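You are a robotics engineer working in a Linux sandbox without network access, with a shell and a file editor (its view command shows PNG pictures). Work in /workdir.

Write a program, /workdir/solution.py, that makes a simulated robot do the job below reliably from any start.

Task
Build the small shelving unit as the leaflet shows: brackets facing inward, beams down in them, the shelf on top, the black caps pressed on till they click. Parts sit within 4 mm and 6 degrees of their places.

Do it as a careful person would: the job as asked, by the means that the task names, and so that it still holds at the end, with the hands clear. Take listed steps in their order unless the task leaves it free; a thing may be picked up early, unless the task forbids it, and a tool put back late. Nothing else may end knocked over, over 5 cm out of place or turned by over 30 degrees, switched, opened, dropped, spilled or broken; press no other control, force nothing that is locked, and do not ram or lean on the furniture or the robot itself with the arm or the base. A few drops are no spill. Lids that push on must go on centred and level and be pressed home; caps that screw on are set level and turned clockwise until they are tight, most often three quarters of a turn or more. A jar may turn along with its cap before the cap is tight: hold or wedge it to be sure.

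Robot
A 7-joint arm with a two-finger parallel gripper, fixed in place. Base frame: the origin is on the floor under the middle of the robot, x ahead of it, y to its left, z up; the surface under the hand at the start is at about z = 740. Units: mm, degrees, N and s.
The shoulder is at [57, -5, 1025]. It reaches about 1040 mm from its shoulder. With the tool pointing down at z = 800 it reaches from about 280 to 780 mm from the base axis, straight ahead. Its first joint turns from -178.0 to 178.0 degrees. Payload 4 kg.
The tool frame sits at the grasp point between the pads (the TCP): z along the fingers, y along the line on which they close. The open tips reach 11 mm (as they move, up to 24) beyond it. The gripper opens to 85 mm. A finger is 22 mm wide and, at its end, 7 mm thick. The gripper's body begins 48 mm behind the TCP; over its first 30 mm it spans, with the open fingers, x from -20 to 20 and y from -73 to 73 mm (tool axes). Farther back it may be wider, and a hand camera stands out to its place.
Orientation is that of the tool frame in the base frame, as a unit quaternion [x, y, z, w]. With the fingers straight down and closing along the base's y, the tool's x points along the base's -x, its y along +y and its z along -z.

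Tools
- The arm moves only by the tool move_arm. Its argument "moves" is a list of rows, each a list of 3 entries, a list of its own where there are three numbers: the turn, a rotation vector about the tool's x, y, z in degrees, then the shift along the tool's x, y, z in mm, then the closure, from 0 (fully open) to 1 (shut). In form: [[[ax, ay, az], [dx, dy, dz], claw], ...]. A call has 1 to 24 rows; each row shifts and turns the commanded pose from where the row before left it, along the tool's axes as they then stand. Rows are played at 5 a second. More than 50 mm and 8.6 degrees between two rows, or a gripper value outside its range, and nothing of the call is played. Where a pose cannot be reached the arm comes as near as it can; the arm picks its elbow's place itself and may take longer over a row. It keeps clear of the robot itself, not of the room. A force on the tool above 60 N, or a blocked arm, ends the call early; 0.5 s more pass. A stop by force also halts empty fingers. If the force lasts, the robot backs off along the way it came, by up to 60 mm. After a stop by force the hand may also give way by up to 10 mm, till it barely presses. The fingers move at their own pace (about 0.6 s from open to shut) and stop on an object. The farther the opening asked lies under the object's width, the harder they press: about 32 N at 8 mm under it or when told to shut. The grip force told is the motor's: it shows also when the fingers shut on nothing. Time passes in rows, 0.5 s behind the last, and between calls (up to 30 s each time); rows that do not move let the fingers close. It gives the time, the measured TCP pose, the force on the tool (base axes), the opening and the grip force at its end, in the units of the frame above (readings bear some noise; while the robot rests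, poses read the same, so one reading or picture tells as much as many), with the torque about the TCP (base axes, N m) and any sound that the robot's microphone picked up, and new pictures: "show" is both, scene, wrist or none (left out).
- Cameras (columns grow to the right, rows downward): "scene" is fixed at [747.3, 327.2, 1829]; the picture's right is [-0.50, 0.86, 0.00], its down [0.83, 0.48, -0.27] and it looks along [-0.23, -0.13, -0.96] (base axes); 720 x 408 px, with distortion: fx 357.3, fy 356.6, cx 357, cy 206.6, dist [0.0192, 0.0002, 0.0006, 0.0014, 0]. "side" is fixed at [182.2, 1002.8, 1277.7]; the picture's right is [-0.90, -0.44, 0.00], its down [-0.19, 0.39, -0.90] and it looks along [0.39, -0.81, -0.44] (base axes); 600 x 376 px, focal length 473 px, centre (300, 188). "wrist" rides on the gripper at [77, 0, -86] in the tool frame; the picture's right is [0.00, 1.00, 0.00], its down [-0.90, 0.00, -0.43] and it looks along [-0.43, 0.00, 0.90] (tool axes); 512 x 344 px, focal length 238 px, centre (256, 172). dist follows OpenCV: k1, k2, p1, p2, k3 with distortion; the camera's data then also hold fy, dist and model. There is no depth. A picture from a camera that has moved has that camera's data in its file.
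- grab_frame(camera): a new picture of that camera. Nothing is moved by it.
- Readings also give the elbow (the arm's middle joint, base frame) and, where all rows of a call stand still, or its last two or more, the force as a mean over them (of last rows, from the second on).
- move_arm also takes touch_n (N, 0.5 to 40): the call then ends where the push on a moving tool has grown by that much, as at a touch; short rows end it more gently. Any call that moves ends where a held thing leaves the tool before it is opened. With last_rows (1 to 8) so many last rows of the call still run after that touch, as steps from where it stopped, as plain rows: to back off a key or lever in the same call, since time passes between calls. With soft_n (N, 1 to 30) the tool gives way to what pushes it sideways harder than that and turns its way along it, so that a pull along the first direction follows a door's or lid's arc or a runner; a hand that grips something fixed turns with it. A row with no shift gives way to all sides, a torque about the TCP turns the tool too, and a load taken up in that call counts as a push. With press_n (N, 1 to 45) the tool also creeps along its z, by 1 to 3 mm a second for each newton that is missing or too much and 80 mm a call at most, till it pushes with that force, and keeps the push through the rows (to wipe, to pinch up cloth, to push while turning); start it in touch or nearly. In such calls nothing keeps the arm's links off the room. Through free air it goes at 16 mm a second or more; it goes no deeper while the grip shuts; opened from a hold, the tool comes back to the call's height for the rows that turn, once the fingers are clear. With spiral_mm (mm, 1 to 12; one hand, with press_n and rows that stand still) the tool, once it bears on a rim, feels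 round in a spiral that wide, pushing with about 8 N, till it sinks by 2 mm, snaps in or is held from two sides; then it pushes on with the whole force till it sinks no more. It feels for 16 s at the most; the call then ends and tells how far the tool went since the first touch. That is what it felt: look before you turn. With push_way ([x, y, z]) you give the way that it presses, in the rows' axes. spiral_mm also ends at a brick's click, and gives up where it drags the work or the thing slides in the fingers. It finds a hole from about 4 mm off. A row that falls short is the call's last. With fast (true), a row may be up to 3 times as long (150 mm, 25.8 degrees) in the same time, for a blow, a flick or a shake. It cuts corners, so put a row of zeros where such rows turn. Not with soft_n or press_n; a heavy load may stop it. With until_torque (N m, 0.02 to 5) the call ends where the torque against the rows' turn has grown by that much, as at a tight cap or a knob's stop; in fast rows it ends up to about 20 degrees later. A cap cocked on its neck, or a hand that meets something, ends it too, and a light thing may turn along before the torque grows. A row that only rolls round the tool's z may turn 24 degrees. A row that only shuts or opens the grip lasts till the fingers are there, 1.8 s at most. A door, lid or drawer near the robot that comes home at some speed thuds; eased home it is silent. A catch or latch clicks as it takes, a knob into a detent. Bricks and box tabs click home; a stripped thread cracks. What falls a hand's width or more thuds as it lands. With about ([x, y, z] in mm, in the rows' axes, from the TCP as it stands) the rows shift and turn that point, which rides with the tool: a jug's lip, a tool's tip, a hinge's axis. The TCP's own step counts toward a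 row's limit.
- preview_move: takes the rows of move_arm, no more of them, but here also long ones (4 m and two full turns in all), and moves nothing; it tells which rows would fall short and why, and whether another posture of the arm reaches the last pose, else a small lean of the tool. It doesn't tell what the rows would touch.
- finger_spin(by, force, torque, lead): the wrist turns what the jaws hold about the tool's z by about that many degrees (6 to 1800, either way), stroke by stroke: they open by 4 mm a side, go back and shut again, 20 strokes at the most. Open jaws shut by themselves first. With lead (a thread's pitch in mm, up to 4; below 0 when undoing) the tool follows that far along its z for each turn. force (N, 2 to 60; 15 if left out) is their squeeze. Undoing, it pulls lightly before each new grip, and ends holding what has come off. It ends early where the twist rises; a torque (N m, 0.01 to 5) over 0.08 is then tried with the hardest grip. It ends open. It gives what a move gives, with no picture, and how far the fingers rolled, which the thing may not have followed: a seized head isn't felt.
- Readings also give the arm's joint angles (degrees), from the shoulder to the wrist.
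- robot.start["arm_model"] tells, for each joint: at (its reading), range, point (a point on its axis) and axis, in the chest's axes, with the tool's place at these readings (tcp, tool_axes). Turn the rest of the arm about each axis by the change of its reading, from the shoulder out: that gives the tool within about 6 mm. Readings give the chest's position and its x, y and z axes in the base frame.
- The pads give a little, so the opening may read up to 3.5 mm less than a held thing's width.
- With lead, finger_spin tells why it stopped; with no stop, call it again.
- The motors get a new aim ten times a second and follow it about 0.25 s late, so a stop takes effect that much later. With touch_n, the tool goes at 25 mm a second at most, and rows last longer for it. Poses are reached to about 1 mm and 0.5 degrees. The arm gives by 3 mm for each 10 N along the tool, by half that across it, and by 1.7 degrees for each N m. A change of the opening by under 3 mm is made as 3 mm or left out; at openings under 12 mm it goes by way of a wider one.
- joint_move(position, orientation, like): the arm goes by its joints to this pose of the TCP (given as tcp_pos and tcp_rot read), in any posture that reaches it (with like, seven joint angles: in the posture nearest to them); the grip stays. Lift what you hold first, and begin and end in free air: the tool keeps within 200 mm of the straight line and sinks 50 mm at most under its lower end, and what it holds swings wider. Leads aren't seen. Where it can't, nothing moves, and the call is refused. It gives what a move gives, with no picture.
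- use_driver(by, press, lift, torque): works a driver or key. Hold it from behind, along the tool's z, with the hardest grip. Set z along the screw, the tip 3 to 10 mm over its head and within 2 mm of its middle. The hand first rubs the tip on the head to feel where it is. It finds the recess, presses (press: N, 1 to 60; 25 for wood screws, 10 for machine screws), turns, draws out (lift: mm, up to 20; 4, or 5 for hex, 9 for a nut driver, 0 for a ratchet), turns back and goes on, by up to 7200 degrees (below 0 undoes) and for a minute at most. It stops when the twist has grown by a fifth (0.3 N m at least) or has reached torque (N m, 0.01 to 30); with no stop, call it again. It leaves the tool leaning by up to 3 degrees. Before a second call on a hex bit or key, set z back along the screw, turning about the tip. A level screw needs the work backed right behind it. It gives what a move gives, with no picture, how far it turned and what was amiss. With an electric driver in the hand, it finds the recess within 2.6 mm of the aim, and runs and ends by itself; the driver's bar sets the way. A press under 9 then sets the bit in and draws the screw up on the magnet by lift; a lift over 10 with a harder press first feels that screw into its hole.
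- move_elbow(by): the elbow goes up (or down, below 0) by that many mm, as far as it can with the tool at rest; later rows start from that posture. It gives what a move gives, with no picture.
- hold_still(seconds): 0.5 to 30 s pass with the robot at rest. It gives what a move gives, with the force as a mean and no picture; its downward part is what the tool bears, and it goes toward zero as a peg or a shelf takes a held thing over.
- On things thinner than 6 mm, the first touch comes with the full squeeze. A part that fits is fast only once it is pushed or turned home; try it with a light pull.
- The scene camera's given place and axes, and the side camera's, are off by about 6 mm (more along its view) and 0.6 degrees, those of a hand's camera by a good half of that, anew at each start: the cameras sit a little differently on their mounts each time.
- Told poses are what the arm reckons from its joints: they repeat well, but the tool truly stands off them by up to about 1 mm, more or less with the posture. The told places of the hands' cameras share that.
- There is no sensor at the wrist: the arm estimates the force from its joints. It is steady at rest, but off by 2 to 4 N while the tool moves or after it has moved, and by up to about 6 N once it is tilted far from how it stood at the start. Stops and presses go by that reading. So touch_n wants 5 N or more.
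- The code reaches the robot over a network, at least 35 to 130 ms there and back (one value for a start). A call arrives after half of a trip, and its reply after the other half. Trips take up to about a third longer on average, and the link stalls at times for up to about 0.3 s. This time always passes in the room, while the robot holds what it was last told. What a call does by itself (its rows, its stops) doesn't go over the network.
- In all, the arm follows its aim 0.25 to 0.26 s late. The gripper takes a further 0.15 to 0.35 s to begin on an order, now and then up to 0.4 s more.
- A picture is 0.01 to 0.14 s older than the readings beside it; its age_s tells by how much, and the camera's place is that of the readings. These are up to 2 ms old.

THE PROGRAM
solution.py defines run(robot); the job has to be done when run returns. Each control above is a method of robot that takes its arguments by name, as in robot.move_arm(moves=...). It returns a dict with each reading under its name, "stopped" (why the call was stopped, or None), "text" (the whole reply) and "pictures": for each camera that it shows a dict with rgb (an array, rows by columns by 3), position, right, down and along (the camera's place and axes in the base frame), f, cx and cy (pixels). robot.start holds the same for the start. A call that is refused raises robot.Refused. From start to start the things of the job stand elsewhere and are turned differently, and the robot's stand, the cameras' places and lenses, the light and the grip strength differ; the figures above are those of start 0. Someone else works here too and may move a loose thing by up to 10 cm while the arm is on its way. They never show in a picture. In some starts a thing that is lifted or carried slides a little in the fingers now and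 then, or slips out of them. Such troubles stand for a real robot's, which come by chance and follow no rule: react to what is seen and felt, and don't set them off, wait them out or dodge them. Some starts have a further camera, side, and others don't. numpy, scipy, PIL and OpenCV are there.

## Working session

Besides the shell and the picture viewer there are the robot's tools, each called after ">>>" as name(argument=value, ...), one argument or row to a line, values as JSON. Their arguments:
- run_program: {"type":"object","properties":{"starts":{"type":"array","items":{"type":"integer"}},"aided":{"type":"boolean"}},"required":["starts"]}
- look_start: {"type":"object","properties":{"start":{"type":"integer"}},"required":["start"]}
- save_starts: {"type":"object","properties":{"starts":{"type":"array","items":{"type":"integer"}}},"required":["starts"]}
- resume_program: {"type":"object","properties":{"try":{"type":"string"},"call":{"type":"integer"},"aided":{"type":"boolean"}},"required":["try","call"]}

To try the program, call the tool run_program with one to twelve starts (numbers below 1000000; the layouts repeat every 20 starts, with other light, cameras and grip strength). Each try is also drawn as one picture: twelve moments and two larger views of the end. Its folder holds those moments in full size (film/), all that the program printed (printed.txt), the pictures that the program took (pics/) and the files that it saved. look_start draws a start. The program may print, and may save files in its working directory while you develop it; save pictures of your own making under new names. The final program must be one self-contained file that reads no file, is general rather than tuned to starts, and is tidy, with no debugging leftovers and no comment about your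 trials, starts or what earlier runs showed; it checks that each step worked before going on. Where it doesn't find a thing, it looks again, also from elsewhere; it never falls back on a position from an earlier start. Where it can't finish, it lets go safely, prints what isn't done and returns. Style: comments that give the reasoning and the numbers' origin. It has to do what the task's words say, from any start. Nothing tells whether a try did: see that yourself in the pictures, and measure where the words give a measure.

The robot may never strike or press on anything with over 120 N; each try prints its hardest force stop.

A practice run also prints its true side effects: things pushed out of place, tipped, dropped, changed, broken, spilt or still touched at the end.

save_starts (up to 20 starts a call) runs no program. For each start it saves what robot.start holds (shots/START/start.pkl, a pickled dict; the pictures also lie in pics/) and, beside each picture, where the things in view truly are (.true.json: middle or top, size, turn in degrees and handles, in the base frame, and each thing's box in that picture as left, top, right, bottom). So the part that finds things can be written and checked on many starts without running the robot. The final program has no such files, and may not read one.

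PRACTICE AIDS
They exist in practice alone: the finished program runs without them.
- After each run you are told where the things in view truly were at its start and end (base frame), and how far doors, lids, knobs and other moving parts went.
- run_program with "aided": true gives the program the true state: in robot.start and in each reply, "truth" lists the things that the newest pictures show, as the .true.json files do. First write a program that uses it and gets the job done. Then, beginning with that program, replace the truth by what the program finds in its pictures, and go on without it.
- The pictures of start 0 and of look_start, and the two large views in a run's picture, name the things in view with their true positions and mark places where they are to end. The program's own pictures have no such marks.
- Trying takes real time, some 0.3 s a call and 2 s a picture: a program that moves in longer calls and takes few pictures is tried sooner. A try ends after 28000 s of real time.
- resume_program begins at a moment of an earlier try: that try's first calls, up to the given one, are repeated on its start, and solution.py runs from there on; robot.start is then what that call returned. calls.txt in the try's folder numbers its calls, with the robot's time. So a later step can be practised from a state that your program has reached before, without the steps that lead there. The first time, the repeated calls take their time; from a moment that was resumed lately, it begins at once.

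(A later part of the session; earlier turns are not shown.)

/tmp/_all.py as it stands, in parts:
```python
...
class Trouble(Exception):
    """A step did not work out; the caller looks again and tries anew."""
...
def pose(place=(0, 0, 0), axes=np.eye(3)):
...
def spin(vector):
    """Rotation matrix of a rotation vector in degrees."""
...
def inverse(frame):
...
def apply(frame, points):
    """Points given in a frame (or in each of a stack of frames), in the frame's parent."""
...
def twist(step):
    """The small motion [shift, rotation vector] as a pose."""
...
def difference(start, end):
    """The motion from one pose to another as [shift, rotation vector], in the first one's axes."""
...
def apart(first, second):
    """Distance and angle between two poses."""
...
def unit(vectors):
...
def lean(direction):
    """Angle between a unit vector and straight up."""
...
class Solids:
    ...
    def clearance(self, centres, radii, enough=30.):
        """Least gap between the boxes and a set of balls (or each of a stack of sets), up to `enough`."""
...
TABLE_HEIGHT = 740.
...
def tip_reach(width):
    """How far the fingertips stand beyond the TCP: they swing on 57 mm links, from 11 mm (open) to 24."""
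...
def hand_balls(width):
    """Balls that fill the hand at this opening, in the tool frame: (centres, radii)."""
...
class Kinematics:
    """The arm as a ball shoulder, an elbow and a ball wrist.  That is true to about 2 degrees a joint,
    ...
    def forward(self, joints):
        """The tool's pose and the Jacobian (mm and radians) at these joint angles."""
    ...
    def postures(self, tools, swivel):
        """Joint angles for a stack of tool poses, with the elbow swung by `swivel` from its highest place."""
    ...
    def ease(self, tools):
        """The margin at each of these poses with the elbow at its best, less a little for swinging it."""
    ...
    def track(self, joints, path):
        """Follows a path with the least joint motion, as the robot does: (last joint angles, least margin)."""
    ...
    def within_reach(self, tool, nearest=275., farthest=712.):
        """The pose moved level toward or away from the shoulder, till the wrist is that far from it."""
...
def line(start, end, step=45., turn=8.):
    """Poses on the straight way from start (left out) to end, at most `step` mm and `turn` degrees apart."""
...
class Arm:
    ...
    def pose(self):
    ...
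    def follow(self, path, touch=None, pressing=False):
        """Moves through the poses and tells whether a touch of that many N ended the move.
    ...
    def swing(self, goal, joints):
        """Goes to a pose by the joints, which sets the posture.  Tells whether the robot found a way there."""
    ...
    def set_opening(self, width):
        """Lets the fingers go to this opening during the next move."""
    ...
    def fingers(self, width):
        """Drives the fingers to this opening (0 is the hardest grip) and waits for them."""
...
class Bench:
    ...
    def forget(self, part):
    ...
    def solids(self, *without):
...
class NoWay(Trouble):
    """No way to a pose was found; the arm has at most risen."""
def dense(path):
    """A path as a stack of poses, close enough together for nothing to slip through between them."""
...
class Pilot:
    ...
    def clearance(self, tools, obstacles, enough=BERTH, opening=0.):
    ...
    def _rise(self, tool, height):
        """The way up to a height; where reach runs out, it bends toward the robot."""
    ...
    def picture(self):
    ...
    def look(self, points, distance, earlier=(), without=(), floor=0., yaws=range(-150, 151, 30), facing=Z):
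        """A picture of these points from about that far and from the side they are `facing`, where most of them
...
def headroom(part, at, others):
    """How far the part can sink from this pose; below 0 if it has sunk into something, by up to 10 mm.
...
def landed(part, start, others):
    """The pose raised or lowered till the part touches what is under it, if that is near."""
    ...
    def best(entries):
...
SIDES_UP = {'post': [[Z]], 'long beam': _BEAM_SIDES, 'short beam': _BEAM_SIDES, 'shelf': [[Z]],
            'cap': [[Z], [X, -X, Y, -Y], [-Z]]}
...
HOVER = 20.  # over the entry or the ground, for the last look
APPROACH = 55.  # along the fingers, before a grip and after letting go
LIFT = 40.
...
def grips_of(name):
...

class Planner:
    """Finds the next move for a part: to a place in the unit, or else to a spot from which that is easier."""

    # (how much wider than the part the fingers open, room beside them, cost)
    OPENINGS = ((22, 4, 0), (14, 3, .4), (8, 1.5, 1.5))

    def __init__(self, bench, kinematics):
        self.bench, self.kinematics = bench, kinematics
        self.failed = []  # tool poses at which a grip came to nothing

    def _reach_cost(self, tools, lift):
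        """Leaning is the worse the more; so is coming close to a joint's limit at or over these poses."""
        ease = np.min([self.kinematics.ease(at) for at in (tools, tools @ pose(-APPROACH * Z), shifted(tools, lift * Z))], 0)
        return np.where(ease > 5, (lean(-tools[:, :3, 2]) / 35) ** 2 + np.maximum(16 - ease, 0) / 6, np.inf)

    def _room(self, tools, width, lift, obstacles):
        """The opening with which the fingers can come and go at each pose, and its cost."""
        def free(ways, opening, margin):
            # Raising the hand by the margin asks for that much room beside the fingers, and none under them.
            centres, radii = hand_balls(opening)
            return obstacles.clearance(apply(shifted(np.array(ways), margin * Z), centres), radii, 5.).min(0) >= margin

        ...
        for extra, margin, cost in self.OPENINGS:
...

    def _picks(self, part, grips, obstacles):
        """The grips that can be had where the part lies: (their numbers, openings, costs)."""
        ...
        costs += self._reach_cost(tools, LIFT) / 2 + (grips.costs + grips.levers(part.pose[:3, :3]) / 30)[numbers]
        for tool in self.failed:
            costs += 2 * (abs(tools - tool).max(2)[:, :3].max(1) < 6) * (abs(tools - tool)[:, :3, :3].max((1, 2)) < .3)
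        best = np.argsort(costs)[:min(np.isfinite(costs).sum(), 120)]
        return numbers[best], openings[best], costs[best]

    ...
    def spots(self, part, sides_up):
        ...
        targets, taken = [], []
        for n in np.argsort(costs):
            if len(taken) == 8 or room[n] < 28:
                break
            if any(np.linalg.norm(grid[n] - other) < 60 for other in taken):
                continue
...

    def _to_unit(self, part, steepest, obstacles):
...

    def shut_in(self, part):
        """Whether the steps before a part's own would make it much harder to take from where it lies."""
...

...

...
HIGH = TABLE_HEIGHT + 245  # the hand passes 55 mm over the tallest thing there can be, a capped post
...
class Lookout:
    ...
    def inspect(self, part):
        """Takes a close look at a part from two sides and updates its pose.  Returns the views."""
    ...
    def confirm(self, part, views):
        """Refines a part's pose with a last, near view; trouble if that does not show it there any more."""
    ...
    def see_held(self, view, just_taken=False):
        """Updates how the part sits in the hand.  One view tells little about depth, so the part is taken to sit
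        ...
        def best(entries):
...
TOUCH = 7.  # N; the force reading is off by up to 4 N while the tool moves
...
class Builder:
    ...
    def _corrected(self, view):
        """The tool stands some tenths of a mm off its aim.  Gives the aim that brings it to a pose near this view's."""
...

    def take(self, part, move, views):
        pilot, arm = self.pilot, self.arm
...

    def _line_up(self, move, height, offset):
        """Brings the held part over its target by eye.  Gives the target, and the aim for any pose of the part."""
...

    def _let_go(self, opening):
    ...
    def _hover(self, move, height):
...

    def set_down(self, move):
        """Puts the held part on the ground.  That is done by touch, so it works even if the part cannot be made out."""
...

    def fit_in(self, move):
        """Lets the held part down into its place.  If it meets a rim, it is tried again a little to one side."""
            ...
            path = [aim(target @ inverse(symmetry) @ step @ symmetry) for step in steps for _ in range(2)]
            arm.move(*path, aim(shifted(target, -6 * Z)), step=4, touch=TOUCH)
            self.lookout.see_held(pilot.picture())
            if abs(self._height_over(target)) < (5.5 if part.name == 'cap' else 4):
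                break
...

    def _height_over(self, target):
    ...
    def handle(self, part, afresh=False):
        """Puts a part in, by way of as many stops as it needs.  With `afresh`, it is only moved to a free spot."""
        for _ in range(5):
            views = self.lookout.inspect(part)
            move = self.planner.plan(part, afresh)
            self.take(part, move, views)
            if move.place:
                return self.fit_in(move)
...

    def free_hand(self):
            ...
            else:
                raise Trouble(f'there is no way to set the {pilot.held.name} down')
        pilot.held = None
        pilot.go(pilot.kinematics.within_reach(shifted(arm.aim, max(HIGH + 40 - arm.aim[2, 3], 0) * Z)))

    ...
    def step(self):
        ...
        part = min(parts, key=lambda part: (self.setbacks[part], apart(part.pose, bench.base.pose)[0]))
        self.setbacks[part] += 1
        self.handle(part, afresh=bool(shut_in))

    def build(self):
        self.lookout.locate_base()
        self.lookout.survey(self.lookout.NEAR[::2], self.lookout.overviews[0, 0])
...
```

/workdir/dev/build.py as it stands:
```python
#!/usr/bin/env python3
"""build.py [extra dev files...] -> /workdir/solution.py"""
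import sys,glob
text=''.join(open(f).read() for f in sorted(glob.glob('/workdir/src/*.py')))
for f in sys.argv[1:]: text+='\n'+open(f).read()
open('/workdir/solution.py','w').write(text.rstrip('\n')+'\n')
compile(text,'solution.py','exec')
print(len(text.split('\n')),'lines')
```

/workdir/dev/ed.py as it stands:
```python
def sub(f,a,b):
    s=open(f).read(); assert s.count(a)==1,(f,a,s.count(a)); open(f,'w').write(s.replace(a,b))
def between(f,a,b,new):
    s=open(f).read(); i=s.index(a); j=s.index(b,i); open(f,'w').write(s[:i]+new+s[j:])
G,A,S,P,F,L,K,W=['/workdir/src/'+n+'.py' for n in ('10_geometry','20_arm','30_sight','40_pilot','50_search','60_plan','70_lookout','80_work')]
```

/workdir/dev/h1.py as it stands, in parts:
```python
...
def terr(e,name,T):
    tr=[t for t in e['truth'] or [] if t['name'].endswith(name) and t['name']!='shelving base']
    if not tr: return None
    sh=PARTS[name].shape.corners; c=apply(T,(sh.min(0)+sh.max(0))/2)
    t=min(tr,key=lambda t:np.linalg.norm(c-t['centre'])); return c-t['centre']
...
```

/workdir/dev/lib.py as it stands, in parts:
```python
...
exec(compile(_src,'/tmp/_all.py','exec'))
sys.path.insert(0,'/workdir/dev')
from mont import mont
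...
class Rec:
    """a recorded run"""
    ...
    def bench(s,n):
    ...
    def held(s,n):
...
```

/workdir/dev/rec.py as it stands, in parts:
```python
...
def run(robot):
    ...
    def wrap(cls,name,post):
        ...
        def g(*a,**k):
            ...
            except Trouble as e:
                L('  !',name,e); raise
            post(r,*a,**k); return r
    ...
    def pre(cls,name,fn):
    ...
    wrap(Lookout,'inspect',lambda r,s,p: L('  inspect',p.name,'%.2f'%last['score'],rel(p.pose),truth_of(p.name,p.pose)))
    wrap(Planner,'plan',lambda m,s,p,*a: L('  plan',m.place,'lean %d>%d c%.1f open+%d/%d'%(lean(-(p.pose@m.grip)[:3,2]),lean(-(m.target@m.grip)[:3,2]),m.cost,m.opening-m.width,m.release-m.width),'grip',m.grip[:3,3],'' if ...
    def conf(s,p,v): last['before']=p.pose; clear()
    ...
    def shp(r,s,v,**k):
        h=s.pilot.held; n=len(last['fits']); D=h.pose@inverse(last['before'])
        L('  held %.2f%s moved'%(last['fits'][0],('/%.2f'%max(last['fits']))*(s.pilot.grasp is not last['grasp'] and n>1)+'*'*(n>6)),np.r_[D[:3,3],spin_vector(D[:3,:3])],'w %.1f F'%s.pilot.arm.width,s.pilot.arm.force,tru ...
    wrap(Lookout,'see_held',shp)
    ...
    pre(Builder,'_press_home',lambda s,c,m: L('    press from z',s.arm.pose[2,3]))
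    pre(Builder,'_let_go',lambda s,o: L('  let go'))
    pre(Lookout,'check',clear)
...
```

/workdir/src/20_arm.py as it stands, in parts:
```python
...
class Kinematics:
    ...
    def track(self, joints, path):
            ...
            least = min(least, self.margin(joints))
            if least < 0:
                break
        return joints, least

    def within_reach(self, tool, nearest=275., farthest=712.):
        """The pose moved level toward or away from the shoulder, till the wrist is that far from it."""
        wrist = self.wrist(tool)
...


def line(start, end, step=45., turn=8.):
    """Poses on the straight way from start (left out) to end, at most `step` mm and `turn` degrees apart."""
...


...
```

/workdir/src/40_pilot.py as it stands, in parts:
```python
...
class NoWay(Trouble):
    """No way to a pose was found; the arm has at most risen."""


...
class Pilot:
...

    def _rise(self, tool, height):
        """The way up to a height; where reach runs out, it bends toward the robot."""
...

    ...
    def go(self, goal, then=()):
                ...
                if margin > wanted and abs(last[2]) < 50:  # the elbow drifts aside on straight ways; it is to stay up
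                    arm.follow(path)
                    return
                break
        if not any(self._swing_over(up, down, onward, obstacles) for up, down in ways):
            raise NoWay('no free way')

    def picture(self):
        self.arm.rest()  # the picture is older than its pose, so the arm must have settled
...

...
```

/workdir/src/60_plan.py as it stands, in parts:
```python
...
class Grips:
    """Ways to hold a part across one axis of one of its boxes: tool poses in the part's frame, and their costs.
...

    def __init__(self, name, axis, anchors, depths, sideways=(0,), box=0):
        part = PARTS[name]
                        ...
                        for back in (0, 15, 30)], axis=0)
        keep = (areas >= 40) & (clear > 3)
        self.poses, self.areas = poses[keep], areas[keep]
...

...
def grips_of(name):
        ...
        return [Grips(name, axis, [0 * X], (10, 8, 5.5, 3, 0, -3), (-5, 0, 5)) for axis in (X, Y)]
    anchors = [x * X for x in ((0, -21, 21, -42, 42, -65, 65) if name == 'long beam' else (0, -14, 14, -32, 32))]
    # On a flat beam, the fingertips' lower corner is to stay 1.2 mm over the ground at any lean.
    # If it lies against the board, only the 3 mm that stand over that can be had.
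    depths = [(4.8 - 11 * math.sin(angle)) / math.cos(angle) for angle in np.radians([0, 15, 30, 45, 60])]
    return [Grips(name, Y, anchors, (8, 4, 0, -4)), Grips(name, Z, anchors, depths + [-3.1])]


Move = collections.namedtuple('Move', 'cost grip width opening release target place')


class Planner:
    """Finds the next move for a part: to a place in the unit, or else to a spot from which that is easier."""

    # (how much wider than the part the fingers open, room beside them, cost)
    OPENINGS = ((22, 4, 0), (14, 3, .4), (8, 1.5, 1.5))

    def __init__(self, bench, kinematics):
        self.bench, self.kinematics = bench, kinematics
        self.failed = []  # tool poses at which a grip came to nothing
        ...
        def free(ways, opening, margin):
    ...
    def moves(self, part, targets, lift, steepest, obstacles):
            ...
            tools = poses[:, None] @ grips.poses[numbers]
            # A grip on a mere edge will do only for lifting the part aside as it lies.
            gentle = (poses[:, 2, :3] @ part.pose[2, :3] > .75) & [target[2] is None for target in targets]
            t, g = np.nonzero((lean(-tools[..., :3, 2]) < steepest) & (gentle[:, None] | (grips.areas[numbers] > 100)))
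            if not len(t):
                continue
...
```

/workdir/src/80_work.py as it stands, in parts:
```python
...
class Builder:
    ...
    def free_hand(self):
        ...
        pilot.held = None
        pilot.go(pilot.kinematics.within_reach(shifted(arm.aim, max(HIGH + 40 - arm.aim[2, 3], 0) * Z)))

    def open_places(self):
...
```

View /workdir/v/a.png

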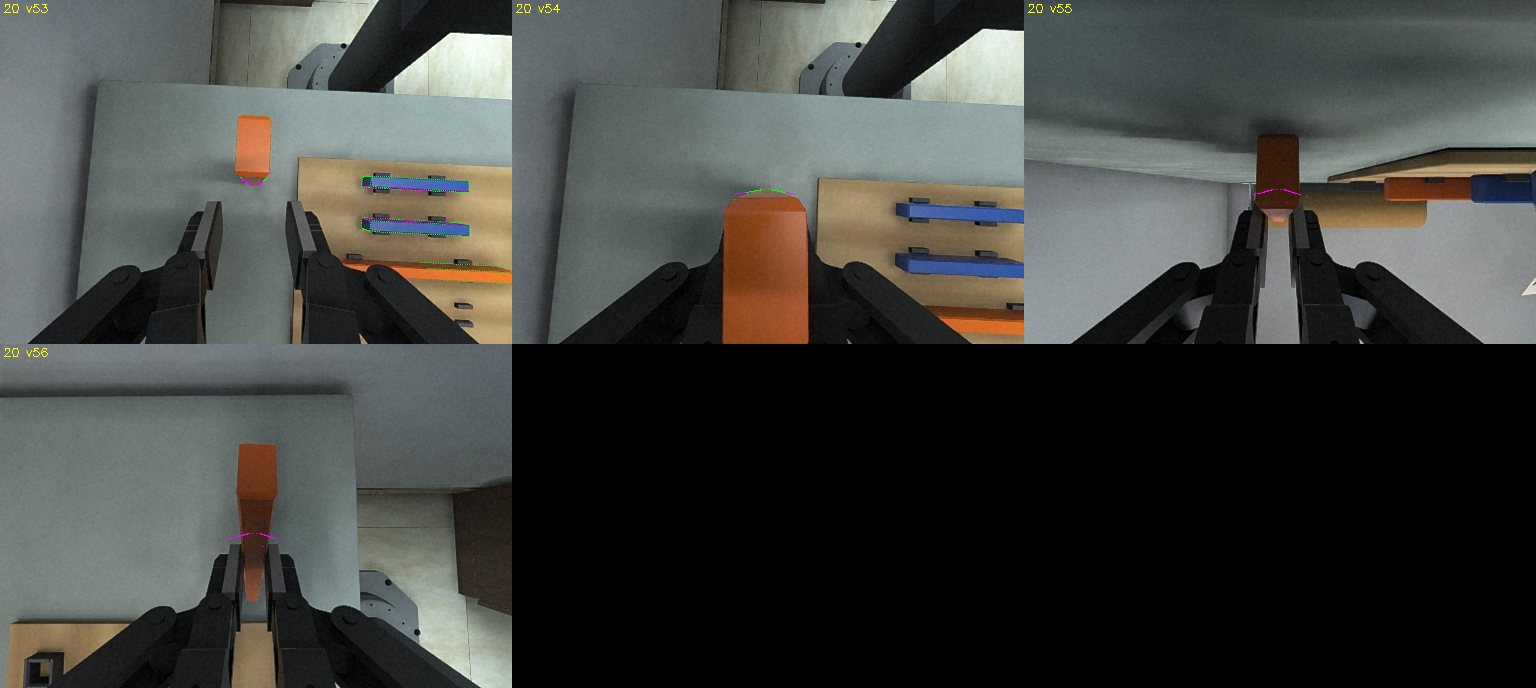

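```bash
cd /workdir; cat > /tmp/e2.py <<'EOF'
import sys; sys.path.insert(0,'/workdir/dev')
from ed import *
between(P,"    def _rise(self","    def picture(self",'''    def _rise(self, tool, height, obstacles):
        """The way up from a pose to a height, as far as it is free.  It is straight, except where the joints run
        out or things are near: there the tool steps aside, backs off along its fingers or comes upright."""
        way, least = [tool], min(self.clearance(tool, obstacles) - 2, 3)
        while way[-1][2, 3] < height:
            up = shifted(way[-1], 30 * Z)
            back = -up[:3, 2]
            upright = pose(up[:3, 3], spin(unit(np.cross(back, Z)) * min(lean(back), 8)) @ up[:3, :3])
            asides = [0 * X, 20 * X, -20 * X, 20 * Y, -20 * Y, 30 * back * [1, 1, 0] / max(back[2], .5)]
            options = []
            for at in (shifted(at, aside) for at in (up, upright) for aside in asides):
                room = self.clearance(dense([way[-1], at]), obstacles)
                if room.min() > least:
                    want = self.BERTH - room[-1] + max(10 - self.kinematics.ease(at[None])[0], 0)
                    options.append((want + 2 * (at is not up and (at != up).any()), at))
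                    if not want:
                        break
            if not options:
                break
            way.append(min(options, key=lambda option: option[0])[1])
        return way

    def rise(self, height):
        self.arm.follow(self._rise(self.arm.aim, height, self.bench.obstacles())[1:])

    def _posture(self, path):
        """(Least joint margin along a path, joint angles at its start) with the elbow at its best."""
        options = []
        for swivel in (0, -20, 20, -40, 40):
            joints = self.kinematics.postures(path[0][None], swivel)[0]
            options.append((min(self.kinematics.track(joints, path)[1], 20) - abs(swivel) / 12, joints))
        return max(options, key=lambda option: option[0])

    def _swing_over(self, up, down, onward, obstacles):
        """Rises, crosses by the joints and comes down, if there is a free way for that.  Tells whether there was."""
        arm, kinematics = self.arm, self.kinematics
        first, spare = kinematics.track(arm.joints, up)
        margin, last = self._posture(down + onward)
        stops = np.linspace(first, last, 31)
        swept = [kinematics.forward(joints)[0] for joints in stops[:-1]] + down[:1]
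        if spare < min(kinematics.margin(arm.joints), 0) - 2 or margin < -1 \\
                or self.clearance(np.array(swept), obstacles, self.SWING_BERTH).min() < self.SWING_BERTH:
            return False
        arm.follow(up[1:])
        # The robot may refuse a long swing, so that is split; a leg that it still refuses is played as rows.
        leg = 30 // (1 + int(abs(last - first).max() / 125))
        for end in range(leg, 31, leg):
            if not arm.swing(swept[end], stops[end]):
                arm.follow(swept[end - leg + 1:end + 1])
        arm.follow(down[1:])
        return True

    def _crossings(self, goal, obstacles):
        """(Way up from where the hand is, way down to the goal), from low to high."""
        rises = [self.arm.aim], [goal]
        for height in [0, *np.arange(max(self.arm.aim[2, 3], goal[2, 3]) - 15, TABLE_HEIGHT + 480, 30)]:
            for rise in rises:
                rise += self._rise(rise[-1], height, obstacles)[1:]
            yield rises[0][:], rises[1][::-1]

    def go(self, goal, then=()):
        """Goes to the goal by the lowest free way, arriving in a posture that allows the poses that follow."""
        arm, obstacles = self.arm, self.bench.obstacles()
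        onward = [step for first, second in zip([goal, *then], then) for step in line(first, second)]
        # The present posture is kept if it is nearly as good as the best one.
        wanted = min(np.clip(self._posture([goal] + onward)[0] - 3, 0, 10), self.kinematics.margin(arm.joints) - 1)
        for up, down in self._crossings(goal, obstacles):
            if self.clearance(dense([up[-1], down[0]]), obstacles).min() >= self.BERTH:
                path = up[1:] + line(up[-1], down[0]) + down[1:]
                last, margin = self.kinematics.track(arm.joints, path + onward)
                if margin > wanted and abs(last[2]) < 50:  # the elbow drifts aside on straight ways; it is to stay up
                    return arm.follow(path)
            if self._swing_over(up, down, onward, obstacles):
                return None
        raise NoWay('no free way')

''')
sub(P,"want + 2 * (at is not up and (at != up).any())","want + 2 * (at != up).any()")
sub(P,"                    return arm.follow(path)\n","                    arm.follow(path)\n                    return\n")
sub(P,"                return None\n        raise NoWay","                return\n        raise NoWay")
sub(P,'"""No way to a pose was found; the arm has at most risen."""','"""No way to a pose was found; the arm has not moved."""')
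between(A,"    def within_reach(","def line(","")
s=open(A).read().replace("        return joints, least\n\ndef line","        return joints, least\n\n\ndef line"); open(A,'w').write(s)
sub(A,"            if least < 0:\n","            if least < -10:\n")
sub(W,"        pilot.go(pilot.kinematics.within_reach(shifted(arm.aim, max(HIGH + 40 - arm.aim[2, 3], 0) * Z)))\n","        pilot.rise(HIGH + 20)\n")

# ---- pushing
sub(L,'''    def __init__(self, name, axis, anchors, depths, sideways=(0,), box=0):''','''    def __init__(self, name, axis, anchors, depths, sideways=(0,), box=0, least_area=100):''')
sub(L,"keep = (areas >= 40) & (clear > 3)","keep = (areas > least_area) & (clear > 3)")
between(L,"    anchors = [x * X for x in","Move = collections",'''    anchors = [x * X for x in ((0, -21, 21, -42, 42, -65, 65) if name == 'long beam' else (0, -14, 14, -32, 32))]
    return [Grips(name, Y, anchors, (8, 4, 0, -4)), Grips(name, Z, anchors, depths_to(4.8, 5))]


def depths_to(level, count):
    """The depths that bring the fingertips' lower corner to that level under the anchor, at the first few leans."""
    return [(level - 11 * math.sin(angle)) / math.cos(angle) for angle in np.radians(15 * np.arange(count))]


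@functools.cache
def straddles_of(name):
    """Ways to set the open fingers around the 3 mm of a flat beam that stand over the board, if it lies beside it.
    That is too little to lift it by, but enough to push it."""
    anchors = [x * X for x in (0, -15, 15, -30, 30)]
    return [Grips(name, Z, anchors, depths_to(-3.2, 4), least_area=3)] if 'beam' in name else []


''')
sub(L,"Move = collections.namedtuple('Move', 'cost grip width opening release target place')","""# A move takes a part to its target, which is in the unit if there is a place; without a release, it only pushes.
Move = collections.namedtuple('Move', 'cost grip width opening release target place')""")
sub(L,'''            # A grip on a mere edge will do only for lifting the part aside as it lies.
            gentle = (poses[:, 2, :3] @ part.pose[2, :3] > .75) & [target[2] is None for target in targets]
            t, g = np.nonzero((lean(-tools[..., :3, 2]) < steepest) & (gentle[:, None] | (grips.areas[numbers] > 100)))
''','''            t, g = np.nonzero(lean(-tools[..., :3, 2]) < steepest)
''')
EOF
python3 /tmp/e2.py; grep -n "def plan" -A26 src/60_plan.py | head -5; cat dev/t13.py
```

```text
202:    def plan(self, part, afresh=False):
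203-        """The next move.  With `afresh` the part is first set down, for a better grip than the last one."""
204-        obstacles = self.bench.obstacles(part)
205-        # The tilt of a tipped cap is seen to some 5 degrees only, and it shifts as the fingers close.
206-        unsure = afresh or (part.name == 'cap' and lean(part.pose[:3, 2]) > 5)
from lib import *
t=time.time()
for n in PARTS: print(n,[len(g.poses) for g in grips_of(n)],end=' ')
print(time.time()-t)
for f in DATA[int(sys.argv[1]):int(sys.argv[2])]:
    D=pickle.load(open(f,'rb')); st=int(f.split('start')[-1].split('/')[0])
    if len(D['log'])<11: continue
    st,s,cam,V,truth,bench=prepared(f)
    bench.loose=[PARTS[n].at(p) for n,p in pickle.load(open(f'/tmp/loose{st}.pkl','rb'))]
    caps=[r for r in rough(truth) if r.name=='post cap' and r.tilt==180]
    for p in bench.loose:
        if p.name=='cap' and p.pose[2,2]<0: p.pose=p.pose@turned(180*X)
        if any(np.linalg.norm(c.pose[:3,3]-p.pose[:3,3])<8 for c in caps): p.pose=p.pose@turned(180*X)
    pl=Planner(bench,Kinematics(s)); t=time.time(); out=[]
    print("  shut in:",[(p.name,apply(inverse(bench.board.pose),p.pose[:3,3]).round()[:2].tolist()) for p in bench.loose if pl.shut_in(p)])
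    for name in PARTS:
        for p in [p for p in bench.loose if p.name==name]:
            txt=name[:5]+':'
            for k in range(5):
                try: m=pl.plan(p)
                except Trouble as e: txt+=' FAIL'; bench.loose.remove(p); break
                txt+=' [%d>%d c%.1f o%d]'%(lean(-(p.pose@m.grip)[:3,2]),lean(-(m.target@m.grip)[:3,2]),m.cost,m.opening-m.width)
                p.pose=m.target
                if m.place: bench.loose.remove(p); bench.built[m.place]=p; break
            out.append(txt)
    print(st,round(time.time()-t),' '.join(out))
```

```bash
cd /workdir; cat > /tmp/e3.py <<'EOF'
import sys; sys.path.insert(0,'/workdir/dev')
from ed import *
sub(L,"        self.failed = []  # tool poses at which a grip came to nothing\n","        self.tried = []  # the tool's poses in earlier moves; if one of these is wanted again, it has failed before\n")
between(L,"    def _reach_cost(","    def _room(",'''    def _reach_cost(self, tools, lift):
        """Leaning is the worse the more; so is coming close to a joint's limit at or over these poses."""
        ease = np.min([self.kinematics.ease(at) for at in (tools, tools @ pose(-APPROACH * Z), shifted(tools, lift * Z))],
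                      axis=0)
        repeats = sum((abs(tools - tool) < [.3, .3, .3, 6]).all((1, 2)) for tool in self.tried)
        return np.where(ease > 5, (lean(-tools[:, :3, 2]) / 35) ** 2 + np.maximum(16 - ease, 0) / 6 + 2 * repeats, np.inf)

''')
sub(L,'''        for tool in self.failed:
            costs += 2 * (abs(tools - tool).max(2)[:, :3].max(1) < 6) * (abs(tools - tool)[:, :3, :3].max((1, 2)) < .3)
''','')
between(L,"    def plan(self","    def shut_in(",'''    def _carry(self, part, spots, obstacles):
        """The best move to one of the spots, given level by level, from which the part gets a level further."""
        for level, targets in enumerate(spots):
            for move in distinct(self.moves(part, targets, HOVER, 78, obstacles))[:8]:
                resting = part.at(move.target)
                if self.moves(resting, spots[level - 1], HOVER, 78, obstacles) if level \\
                        else self._to_unit(resting, 33, obstacles):
                    return move
        return None

    def _pushes(self, part, obstacles):
        """Moves that push a part aside with one of the open fingers; the cheapest come first."""
        moves = []
        for grips in straddles_of(part.name):
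            for (number, opening, cost), distance in itertools.product(zip(*self._picks(part, grips, obstacles)),
                                                                       (-22, 22, -45, 45)):
                tool, (centres, radii) = part.pose @ grips.poses[number], hand_balls(opening)
                shift = distance * unit(tool[:3, 1] * [1, 1, 0])
                # All is taken 2 mm higher, so that the ground is no obstacle.
                way = np.array([pose(shift * share + 2 * Z) for share in (.3, .6, .9, 1.2, 1.5)])
                if min(obstacles.clearance(apply(way @ tool, centres), radii).min(),
                       obstacles.clearance(apply(way @ part.pose, part.shape.skin), 0.).min()) > 1:
                    cost += abs(distance) / 45 + self._reach_cost(way[-1:] @ tool, LIFT)[0]
                    target = landed(part, shifted(part.pose, shift), obstacles)
                    moves.append(Move(cost, grips.poses[number], grips.width, opening, None, target, None))
        return sorted((move for move in moves if np.isfinite(move.cost)), key=lambda move: move.cost)

    def _next(self, part, afresh, obstacles):
        # The tilt of a tipped cap is seen to some 5 degrees only, and it shifts as the fingers close.
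        unsure = afresh or (part.name == 'cap' and lean(part.pose[:3, 2]) > 5)
        direct = self._to_unit(part, 33, obstacles)
        if direct and not unsure:
            return direct[0]
        spots = [self.spots(part, sides) for sides in SIDES_UP[part.name]]
        move = self._carry(part, spots, obstacles) or next(iter(direct or self._to_unit(part, 63, obstacles)), None)
        if move:
            return move
        pushes = distinct(self._pushes(part, obstacles))
        promising = (move for move in pushes if self._carry(part.at(move.target), spots, obstacles))
        return next(itertools.chain(promising, pushes), None)

    def plan(self, part, afresh=False):
        """The next move.  With `afresh` the part is first set down, for a better grip than the last one."""
        move = self._next(part, afresh, self.bench.obstacles(part))
        if not move:
            raise Trouble(f'no grip on the {part.name} can be reached')
        self.tried += [part.pose @ move.grip, move.target @ move.grip]
        return move

''')
sub(L,"class Planner:",'''def distinct(moves):
    """The first of the moves to each target."""
    firsts = {}
    for move in moves:
        firsts.setdefault(tuple(move.target.round(2).flat), move)
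    return list(firsts.values())


class Planner:''')

between(W,"    def take(self","    def _line_up(",'''    def _approach(self, part, move, views):
        """Brings the open fingers before the part and takes a last look.  Gives the aim for any pose of the tool."""
        tool = part.pose @ move.grip
        self.arm.set_opening(move.opening)
        self.pilot.go(tool @ pose(-APPROACH * Z), then=[tool, shifted(tool, LIFT * Z)])
        views = views + [self.pilot.picture()]
        self.lookout.confirm(part, views)
        aim = self._corrected(views[-1])
        self.arm.move(aim(part.pose @ move.grip @ pose(-(APPROACH - 10) * Z)))
        return aim

    def push(self, part, move, views):
        """Slides a part aside.  The fingertip is to pass within a mm of the ground, so it feels for that first."""
        arm, shift = self.arm, move.target[:3, 3] - part.pose[:3, 3]
        aim = self._approach(part, move, views)
        goal = aim(part.pose @ move.grip)
        arm.move(goal, shifted(goal, -4 * Z), step=4, touch=TOUCH)
        arm.move(shifted(arm.aim, (aim(arm.pose)[2, 3] + .4 - arm.aim[2, 3]) * Z), pressing=True)
        start, slack = arm.aim, unit(shift) * (move.opening - move.width) / 2
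        arm.move(shifted(start, shift + slack), step=4, touch=15)
        part.pose = shifted(part.pose, (arm.aim - start)[:3, 3] - slack)
        free = shifted(arm.aim, 2 * Z - slack)
        arm.move(free, free @ pose(-APPROACH * Z), step=20)

    def take(self, part, move, views):
        """Grips a part and lifts it."""
        pilot, arm = self.pilot, self.arm
        aim = self._approach(part, move, views)
        tool = part.pose @ move.grip
        arm.move(aim(tool), step=5, touch=TOUCH + 1)
        reached = apart(tool, arm.pose)[0] < 3
        if reached:
            arm.fingers(0)
        if not reached or abs(arm.width - move.width) > 3.5:
            self._let_go(move.opening)
            raise Trouble(f'the fingers did not get hold of the {part.name}')
        self.bench.forget(part)
        # The pads centre the part and square it; only its place and turn between them are kept from before.
        pilot.grasp = twist(difference(arm.pose, tool) * [1, 0, 1, 0, 1, 0]) @ inverse(move.grip)
        pilot.held, self.origin, part.pose = part, part.pose, pilot.grasp
        self.lookout.see_held(pilot.picture(), just_taken=True)
        if arm.move(shifted(arm.aim, LIFT * Z), step=10, touch=25):
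            self._lower(move.opening)
            raise Trouble(f'the {part.name} is stuck')
        self.lookout.see_held(pilot.picture())

''')
between(W,"    def set_down(self","    def fit_in(",'''    def _lower(self, opening):
        """Lets the held part straight down and go.  That is done by touch, so it works even if it cannot be made out."""
        arm, part = self.arm, self.pilot.held
        depth = min(headroom(part, arm.pose @ part.pose, self.bench.solids()), arm.pose[2, 3] - TABLE_HEIGHT)
        arm.move(shifted(arm.aim, -(depth + 1.5) * Z), step=3, touch=TOUCH)
        if arm.width > 4:
            part.pose = arm.pose @ part.pose
            self.bench.loose.append(part)
        self._let_go(opening)

    def set_down(self, move):
        self._hover(move, HOVER)
        with contextlib.suppress(Trouble):
            self._line_up(move, HOVER, 0 * X)
        self._lower(move.release)

''')
sub(W,"aim(shifted(target, -6 * Z)), step=4, touch=TOUCH)","aim(shifted(target, -8 * Z)), step=4, touch=TOUCH)")
sub(W,"if abs(self._height_over(target)) < (5.5","if self._height_over(target) < (5.5")
sub(W,'''            self.take(part, move, views)
            if move.place:''','''            if not move.release:
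                self.push(part, move, views)
                continue
            self.take(part, move, views)
            if move.place:''')
sub(W,"        for _ in range(5):\n            views = self.lookout.inspect(part)","        for _ in range(6):\n            views = self.lookout.inspect(part)")
sub(W,"                raise Trouble(f'there is no way to set the {pilot.held.name} down')\n","                self._lower(arm.width + 10)\n")
sub(W,'''        self.setbacks[part] += 1
        self.handle''','''        self.setbacks[part] += 1
        if self.setbacks[part] > 4:  # it may have been seen wrongly, or be no part at all
            bench.forget(part)
            return
        self.handle''')
s=open('/workdir/dev/rec.py').read()
s=s.replace("m.release-m.width)","(m.release or 0)-m.width)")
s=s.replace("    pre(Builder,'_let_go'","    pre(Builder,'push',lambda s,p,m,v: L('  push',m.target[:3,3]-p.pose[:3,3]))\n    wrap(Arm,'follow',lambda *a,**k:None); wrap(Pilot,'go',lambda *a,**k:None)\n    pre(Builder,'_let_go'")
s=s.replace("L('  !',name,e); raise","L('  !',name,e,*([state['b'].arm.joints,state['b'].arm.pose[:3,3]] if name in('follow','go') else [])); raise")
s=s.replace("last['fits'][0],('/%.2f'%max(last['fits']))*(s.pilot.grasp is not last['grasp'] and n>1)+'*'*(n>6))","max(last['fits'][:3]),('/%.2f'%max(last['fits']))*(max(last['fits'])>max(last['fits'][:3])+.05)+'*'*(n>9))")
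open('/workdir/dev/rec.py','w').write(s)
EOF
python3 /tmp/e3.py; cat > dev/z3.py <<'EOF'
from lib import *
for run,n,name in (('015_start30',65,'long beam'),('015_start23',72,'short beam'),('015_start29',None,'long beam')):
    R=Rec(run)
    if n is None: n=[k for k,e in enumerate(R.E) if ('long beam',0) in e['built']][0]
    b=R.bench(n); K=Kinematics(R.start); pl=Planner(b,K)
    for p in [t for t in b.loose if t.name==name and abs(t.pose[2,1])>.7]:
        print(run,p.pose[:3,3],apply(inverse(b.board.pose),p.pose[:3,3]))
        for k in range(5):
            t=time.time(); m=pl.plan(p)
            print('  ','push' if not m.release else m.place,'lean %d>%d c%.1f o%d'%(lean(-(p.pose@m.grip)[:3,2]),lean(-(m.target@m.grip)[:3,2]),m.cost,m.opening-m.width),m.grip[:3,3],m.target[:3,3],m.target[2,:3],'%.1fs'%(time.time()-t))
            p.pose=m.target
            if m.place: break
EOF
python3 dev/z3.py
```

```text
015_start30 [ 714.37 -328.21  746.56] [ 151.01 -388.16   -3.  ]
   push lean 29>29 c6.9 o22 [16.55 23.3   0.  ] [ 736.37 -328.19  746.57] [-0.  1.  0.] 2.6s
   push lean 44>44 c7.1 o22 [-4.03 19.03  0.  ] [ 758.37 -328.18  746.56] [-0.  1.  0.] 2.9s
   push lean 29>29 c7.3 o22 [16.55 23.3   0.  ] [ 736.37 -328.19  746.57] [-0.  1.  0.] 2.6s
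   push lean 44>44 c7.2 o22 [-19.03  19.03   0.  ] [ 758.37 -328.18  746.56] [-0.  1.  0.] 3.0s
   push lean 29>29 c8.3 o22 [16.55 23.3   0.  ] [ 736.37 -328.19  746.57] [-0.  1.  0.] 2.3s
015_start23 [358.65 -10.16 746.55] [-154.61  -68.72   -3.  ]
   push lean 15>15 c28.3 o22 [-7.76 28.94  0.  ] [336.65 -10.61 746.56] [0. 1. 0.] 2.7s
   None lean 59>29 c7.0 o22 [14.72 16.58  0.  ] [ 399.41 -391.32  793.  ] [ 1.  0. -0.] 1.0s
   None lean 29>60 c5.8 o22 [ 20.78   0.   -12.  ] [ 399.41 -391.31  751.5 ] [-0.  0. -1.] 0.8s
   ('short beam', 0) lean 0>0 c1.0 o22 [  0.     0.   -15.99] [512.71 169.01 872.59] [-0.  0. -1.] 0.1s
015_start29 [309.44 -85.77 746.44] [-154.38 -195.47   -2.99]
   push lean 14>14 c29.0 o22 [22.76 28.94  0.  ] [287.45 -86.24 746.43] [0. 1. 0.] 2.8s
   None lean 59>29 c6.9 o22 [ 7.72 16.58  0.  ] [ 440.95 -370.24  840.92] [ 1.  0. -0.] 1.4s
   None lean 45>45 c5.0 o22 [16.96  0.   16.96] [ 440.96 -370.23  751.42] [-0. -0.  1.] 1.1s
   ('long beam', 1) lean 0>0 c2.7 o22 [-0.    0.   15.99] [401.73 109.74 872.44] [ 0. -0.  1.] 0.1s
```

```bash
cd /workdir; cat > dev/z4.py <<'EOF'
from lib import *
R=Rec('015_start30'); b=R.bench(65); K=Kinematics(R.start); pl=Planner(b,K)
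p=[t for t in b.loose if t.name=='long beam' and abs(t.pose[2,1])>.7][0]; p.pose=shifted(p.pose,22*X); ob=b.obstacles(p)
print(K.upper,K.fore,K.hand,[(t.name,t.pose[:3,3].round()) for t in b.loose if 'beam' in t.name])
g=grips_of('long beam')[1]; n,o,c=pl._picks(p,g,ob); print(len(n)); 
T=p.pose@g.poses; ok=lean(-T[:,:3,2])<63
T=T[ok]; op,rc=pl._room(T,g.width,LIFT,ob); e=pl._reach_cost(T,LIFT)
print(np.c_[T[:,:3,2],T[:,:3,3],op,rc,e,K.ease(T)][(T[:,1,2]<-.4)&(abs(T[:,1,3]+310)<30)])
spots=[pl.spots(p,s) for s in SIDES_UP[p.name]]; print([len(s) for s in spots],[len(pl.moves(p,s,HOVER,78,ob)) for s in spots])
EOF
python3 dev/z4.py
```

```text
420.7422726563139 314.39187330463875 309.60001614987027 [('long beam', array([ 736., -328.,  747.])), ('short beam', array([418., -77., 760.])), ('short beam', array([ 428., -130.,  761.])), ('long beam', array([ 448., -391.,  751.]))]
53
[[   0.     -0.5    -0.87  736.36 -318.76  762.94    0.       inf    0.73   30.07]
 [   0.     -0.5    -0.87  736.36 -318.76  762.94    0.       inf    0.73   30.07]
 [   0.     -0.71   -0.71  736.36 -314.84  759.93    0.       inf    1.65   35.28]
 [   0.     -0.71   -0.71  736.36 -314.84  759.93    0.       inf    1.65   35.28]
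 [   0.     -0.87   -0.5   736.35 -311.84  756.02    0.       inf    2.94   34.16]
 [   0.     -0.87   -0.5   736.35 -311.84  756.02    0.       inf    2.94   34.16]
 [   0.     -0.5    -0.87  736.36 -317.37  765.34    0.       inf    0.73   30.21]
 [   0.     -0.5    -0.87  736.36 -317.37  765.34    0.       inf    0.73   30.21]
 [   0.     -0.71   -0.71  736.36 -312.88  761.9     0.       inf    1.65   35.46]
 [   0.     -0.71   -0.71  736.36 -312.88  761.9     0.       inf    1.65   35.46]
 [   0.     -0.87   -0.5   736.35 -309.43  757.41    0.       inf    2.94   34.33]
 [   0.     -0.87   -0.5   736.35 -309.43  757.41    0.       inf    2.94   34.33]
 [   0.     -0.5    -0.87  736.36 -315.95  767.79   44.      0.8     0.73   30.36]
 [   0.     -0.5    -0.87  736.36 -315.95  767.79   44.      0.8     0.73   30.36]
 [   0.     -0.71   -0.71  736.35 -310.88  763.9     0.       inf    1.65   35.63]
 [   0.     -0.71   -0.71  736.35 -310.88  763.9     0.       inf    1.65   35.63]
 [   0.     -0.87   -0.5   736.35 -306.98  758.82    0.       inf    2.94   34.49]
 [   0.     -0.87   -0.5   736.35 -306.98  758.82    0.       inf    2.94   34.49]
 [   0.     -0.71   -0.71  736.35 -308.47  766.31   44.      0.8     1.65   35.83]
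 [   0.     -0.71   -0.71  736.35 -308.47  766.31   44.      0.8     1.65   35.83]
 [   0.     -0.87   -0.5   736.35 -304.03  760.52    0.       inf    2.94   34.69]
 [   0.     -0.87   -0.5   736.35 -304.03  760.52    0.       inf    2.94   34.69]
 [   0.     -0.87   -0.5   736.35 -299.49  763.15   44.      0.8     2.94   34.96]
 [   0.     -0.87   -0.5   736.35 -299.49  763.15    0.       inf    2.94   34.96]
 [   0.     -0.5    -0.87  736.34 -297.76  762.94    0.       inf    0.73   32.29]
 [   0.     -0.5    -0.87  736.34 -297.76  762.94    0.       inf    0.73   32.29]
 [   0.     -0.71   -0.71  736.34 -293.84  759.94    0.       inf    1.65   36.41]
 [   0.     -0.71   -0.71  736.34 -293.84  759.94    0.       inf    1.65   36.41]
 [   0.     -0.87   -0.5   736.34 -290.84  756.02    0.       inf    2.94   34.62]
 [   0.     -0.87   -0.5   736.34 -290.84  756.02    0.       inf    2.94   34.62]
 [   0.     -0.5    -0.87  736.34 -296.37  765.35    0.       inf    0.73   32.41]
 [   0.     -0.5    -0.87  736.34 -296.37  765.35    0.       inf    0.73   32.41]
 [   0.     -0.71   -0.71  736.34 -291.88  761.9     0.       inf    1.65   36.56]
 [   0.     -0.71   -0.71  736.34 -291.88  761.9     0.       inf    1.65   36.56]
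 [   0.     -0.87   -0.5   736.34 -288.43  757.41    0.       inf    2.94   34.75]
 [   0.     -0.87   -0.5   736.34 -288.43  757.41    0.       inf    2.94   34.75]
 [   0.     -0.5    -0.87  736.34 -294.95  767.8    44.      0.8     0.73   32.52]
 [   0.     -0.5    -0.87  736.34 -294.95  767.8    44.      0.8     0.73   32.52]
 [   0.     -0.71   -0.71  736.34 -289.88  763.9     0.       inf    1.65   36.7 ]
 [   0.     -0.71   -0.71  736.34 -289.88  763.9     0.       inf    1.65   36.7 ]
 [   0.     -0.87   -0.5   736.34 -285.98  758.82    0.       inf    2.94   34.88]
 [   0.     -0.87   -0.5   736.34 -285.98  758.82    0.       inf    2.94   34.88]
 [   0.     -0.71   -0.71  736.34 -287.47  766.31   44.      0.8     1.65   36.87]
 [   0.     -0.71   -0.71  736.34 -287.47  766.31   44.      0.8     1.65   36.87]
 [   0.     -0.87   -0.5   736.33 -283.03  760.53    0.       inf    2.94   35.03]
 [   0.     -0.87   -0.5   736.33 -283.03  760.53    0.       inf    2.94   35.03]
 [   0.     -0.5    -0.87  736.37 -339.76  762.94    0.       inf    0.73   27.41]
 [   0.     -0.5    -0.87  736.37 -339.76  762.94    0.       inf    0.73   27.41]
 [   0.     -0.71   -0.71  736.37 -335.84  759.93    0.       inf    1.65   33.85]
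 [   0.     -0.87   -0.5   736.37 -332.84  756.02    0.       inf    2.94   33.41]
 [   0.     -0.5    -0.87  736.37 -338.37  765.34    0.       inf    0.73   27.58]
 [   0.     -0.5    -0.87  736.37 -338.37  765.34    0.       inf    0.73   27.58]
 [   0.     -0.71   -0.71  736.37 -333.88  761.9     0.       inf    1.65   34.05]
 [   0.     -0.87   -0.5   736.37 -330.43  757.41    0.       inf    2.94   33.61]
 [   0.     -0.5    -0.87  736.37 -336.95  767.79   44.      0.8     0.73   27.76]
 [   0.     -0.5    -0.87  736.37 -336.95  767.79   44.      0.8     0.73   27.76]
 [   0.     -0.71   -0.71  736.37 -331.88  763.9     0.       inf    1.65   34.25]
 [   0.     -0.87   -0.5   736.37 -327.98  758.82    0.       inf    2.94   33.82]
 [   0.     -0.71   -0.71  736.37 -329.47  766.3    44.      0.8     1.65   34.49]
 [   0.     -0.71   -0.71  736.37 -329.47  766.3    44.      0.8     1.65   34.49]
 [   0.     -0.87   -0.5   736.36 -325.03  760.52    0.       inf    2.94   34.05]
 [   0.     -0.87   -0.5   736.36 -320.49  763.14   44.      0.8     2.94   34.39]]
[0, 48, 0] [0, 88, 0]
```

```bash
cd /workdir; cat > /tmp/e4.py <<'EOF'
import sys; sys.path.insert(0,'/workdir/dev')
from ed import *
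sub(L,'''        for n in np.argsort(costs):
            if len(taken) == 8 or room[n] < 28:
                break
            if any(''','''        for n in np.argsort(costs):
            if len(taken) == 8:
                break
            if room[n] < 28 or any(''')
sub(L,'''                tool, (centres, radii) = part.pose @ grips.poses[number], hand_balls(opening)
''','''                grip = grips.poses[number] @ pose((tip_reach(grips.width) - tip_reach(opening)) * Z)  # open, they are shorter
                tool, (centres, radii) = part.pose @ grip, hand_balls(opening)
''')
sub(L,"Move(cost, grips.poses[number], grips.width, opening, None","Move(cost, grip, grips.width, opening, None")
EOF
python3 /tmp/e4.py; python3 dev/z3.py; cat > dev/z4.py <<'EOF'
from lib import *
R=Rec('015_start23'); b=R.bench(72); K=Kinematics(R.start); pl=Planner(b,K)
p=[t for t in b.loose if t.name=='short beam' and abs(t.pose[2,1])>.7][0]; ob=b.obstacles(p)
g=straddles_of('short beam')[0]
T=p.pose@g.poses; ok=(lean(-T[:,:3,2])<20)&(abs(g.poses[:,0,3])<9)
T=T[ok]; op,rc=pl._room(T,g.width,LIFT,ob); e=pl._reach_cost(T,LIFT)
print(np.c_[T[:,:3,2],T[:,:3,3],op,rc,e,K.ease(T),g.areas[ok]])
EOF
python3 dev/z4.py
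```

```text
015_start30 [ 714.37 -328.21  746.56] [ 151.01 -388.16   -3.  ]
   None lean 59>29 c9.7 o22 [36.28 16.58  0.  ] [ 471.35 -300.22  850.08] [-1.  0. -0.] 2.4s
   None lean 29>59 c7.7 o22 [ -3.24   0.   -14.  ] [447.83 509.78 751.66] [-0. -0. -1.] 2.1s
   ('long beam', 0) lean 0>0 c2.4 o22 [  0.     0.   -15.99] [625.12  59.88 872.61] [ 0. -0. -1.] 0.2s
015_start23 [358.65 -10.16 746.55] [-154.61  -68.72   -3.  ]
   push lean 15>15 c28.3 o22 [-7.21 26.9   0.  ] [336.65 -10.61 746.56] [0. 1. 0.] 3.3s
   None lean 59>29 c7.0 o22 [14.72 16.58  0.  ] [ 399.41 -391.32  793.  ] [ 1.  0. -0.] 1.3s
   None lean 29>60 c5.8 o22 [ 20.78   0.   -12.  ] [ 399.41 -391.31  751.5 ] [-0.  0. -1.] 1.0s
   ('short beam', 0) lean 0>0 c1.0 o22 [  0.     0.   -15.99] [512.71 169.01 872.59] [-0.  0. -1.] 0.1s
015_start29 [309.44 -85.77 746.44] [-154.38 -195.47   -2.99]
   push lean 14>14 c29.0 o22 [22.21 26.9   0.  ] [287.45 -86.24 746.43] [0. 1. 0.] 3.1s
   None lean 59>29 c6.9 o22 [ 7.72 16.58  0.  ] [ 440.95 -370.24  840.92] [ 1.  0. -0.] 1.5s
   None lean 45>45 c5.0 o22 [16.96  0.   16.96] [ 440.96 -370.23  751.42] [-0. -0.  1.] 1.3s
   ('long beam', 1) lean 0>0 c2.7 o22 [-0.    0.   15.99] [401.73 109.74 872.44] [ 0. -0.  1.] 0.1s
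[[  0.01  -0.26  -0.97 358.5   -3.2  772.54   0.      inf   0.81  12.23  66.  ]
 [  0.01  -0.26  -0.97 358.5   -3.2  772.54   0.      inf   0.81  12.23  66.  ]
 [  0.     0.    -1.   358.65 -10.16 773.46  44.     0.8    1.08   9.51  66.  ]
 [  0.     0.    -1.   358.65 -10.16 773.46  44.     0.8    1.08   9.51  66.  ]
 [ -0.01   0.26  -0.97 358.79 -17.12 772.54   0.      inf   0.54  13.89  66.  ]
 [ -0.01   0.26  -0.97 358.79 -17.12 772.54   0.      inf   0.54  13.89  66.  ]
 [  0.01  -0.26  -0.97 358.48  -2.4  775.5   44.     0.8    0.79  12.35  16.  ]
 [  0.01  -0.26  -0.97 358.48  -2.4  775.5   44.     0.8    0.79  12.35  16.  ]
 [ -0.01   0.26  -0.97 358.81 -17.91 775.5   44.     0.8    0.51  14.02  16.  ]
 [ -0.01   0.26  -0.97 358.81 -17.91 775.5   44.     0.8    0.51  14.02  16.  ]
 [  0.01  -0.26  -0.97 358.81 -18.19 772.54   0.      inf   0.91  11.67  66.  ]
 [  0.01  -0.26  -0.97 358.81 -18.19 772.54   0.      inf   0.91  11.67  66.  ]
 [  0.01  -0.26  -0.97 358.8  -17.4  775.5   44.     0.8    0.89  11.78  16.  ]
 [  0.01  -0.26  -0.97 358.8  -17.4  775.5   44.     0.8    0.89  11.78  16.  ]
 [ -0.01   0.26  -0.97 358.48  -2.12 772.54   0.      inf   0.67  13.06  66.  ]
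 [ -0.01   0.26  -0.97 358.48  -2.12 772.54   0.      inf   0.67  13.06  66.  ]
 [ -0.01   0.26  -0.97 358.5   -2.91 775.5   44.     0.8    0.65  13.18  16.  ]
 [ -0.01   0.26  -0.97 358.5   -2.91 775.5   44.     0.8    0.65  13.18  16.  ]]
```

```bash
cd /workdir; python3 dev/build.py dev/rec.py && python3 -m pyflakes solution.py 2>&1 | head
```

```text
1994 lines
python3.13: No module named pyflakes
```

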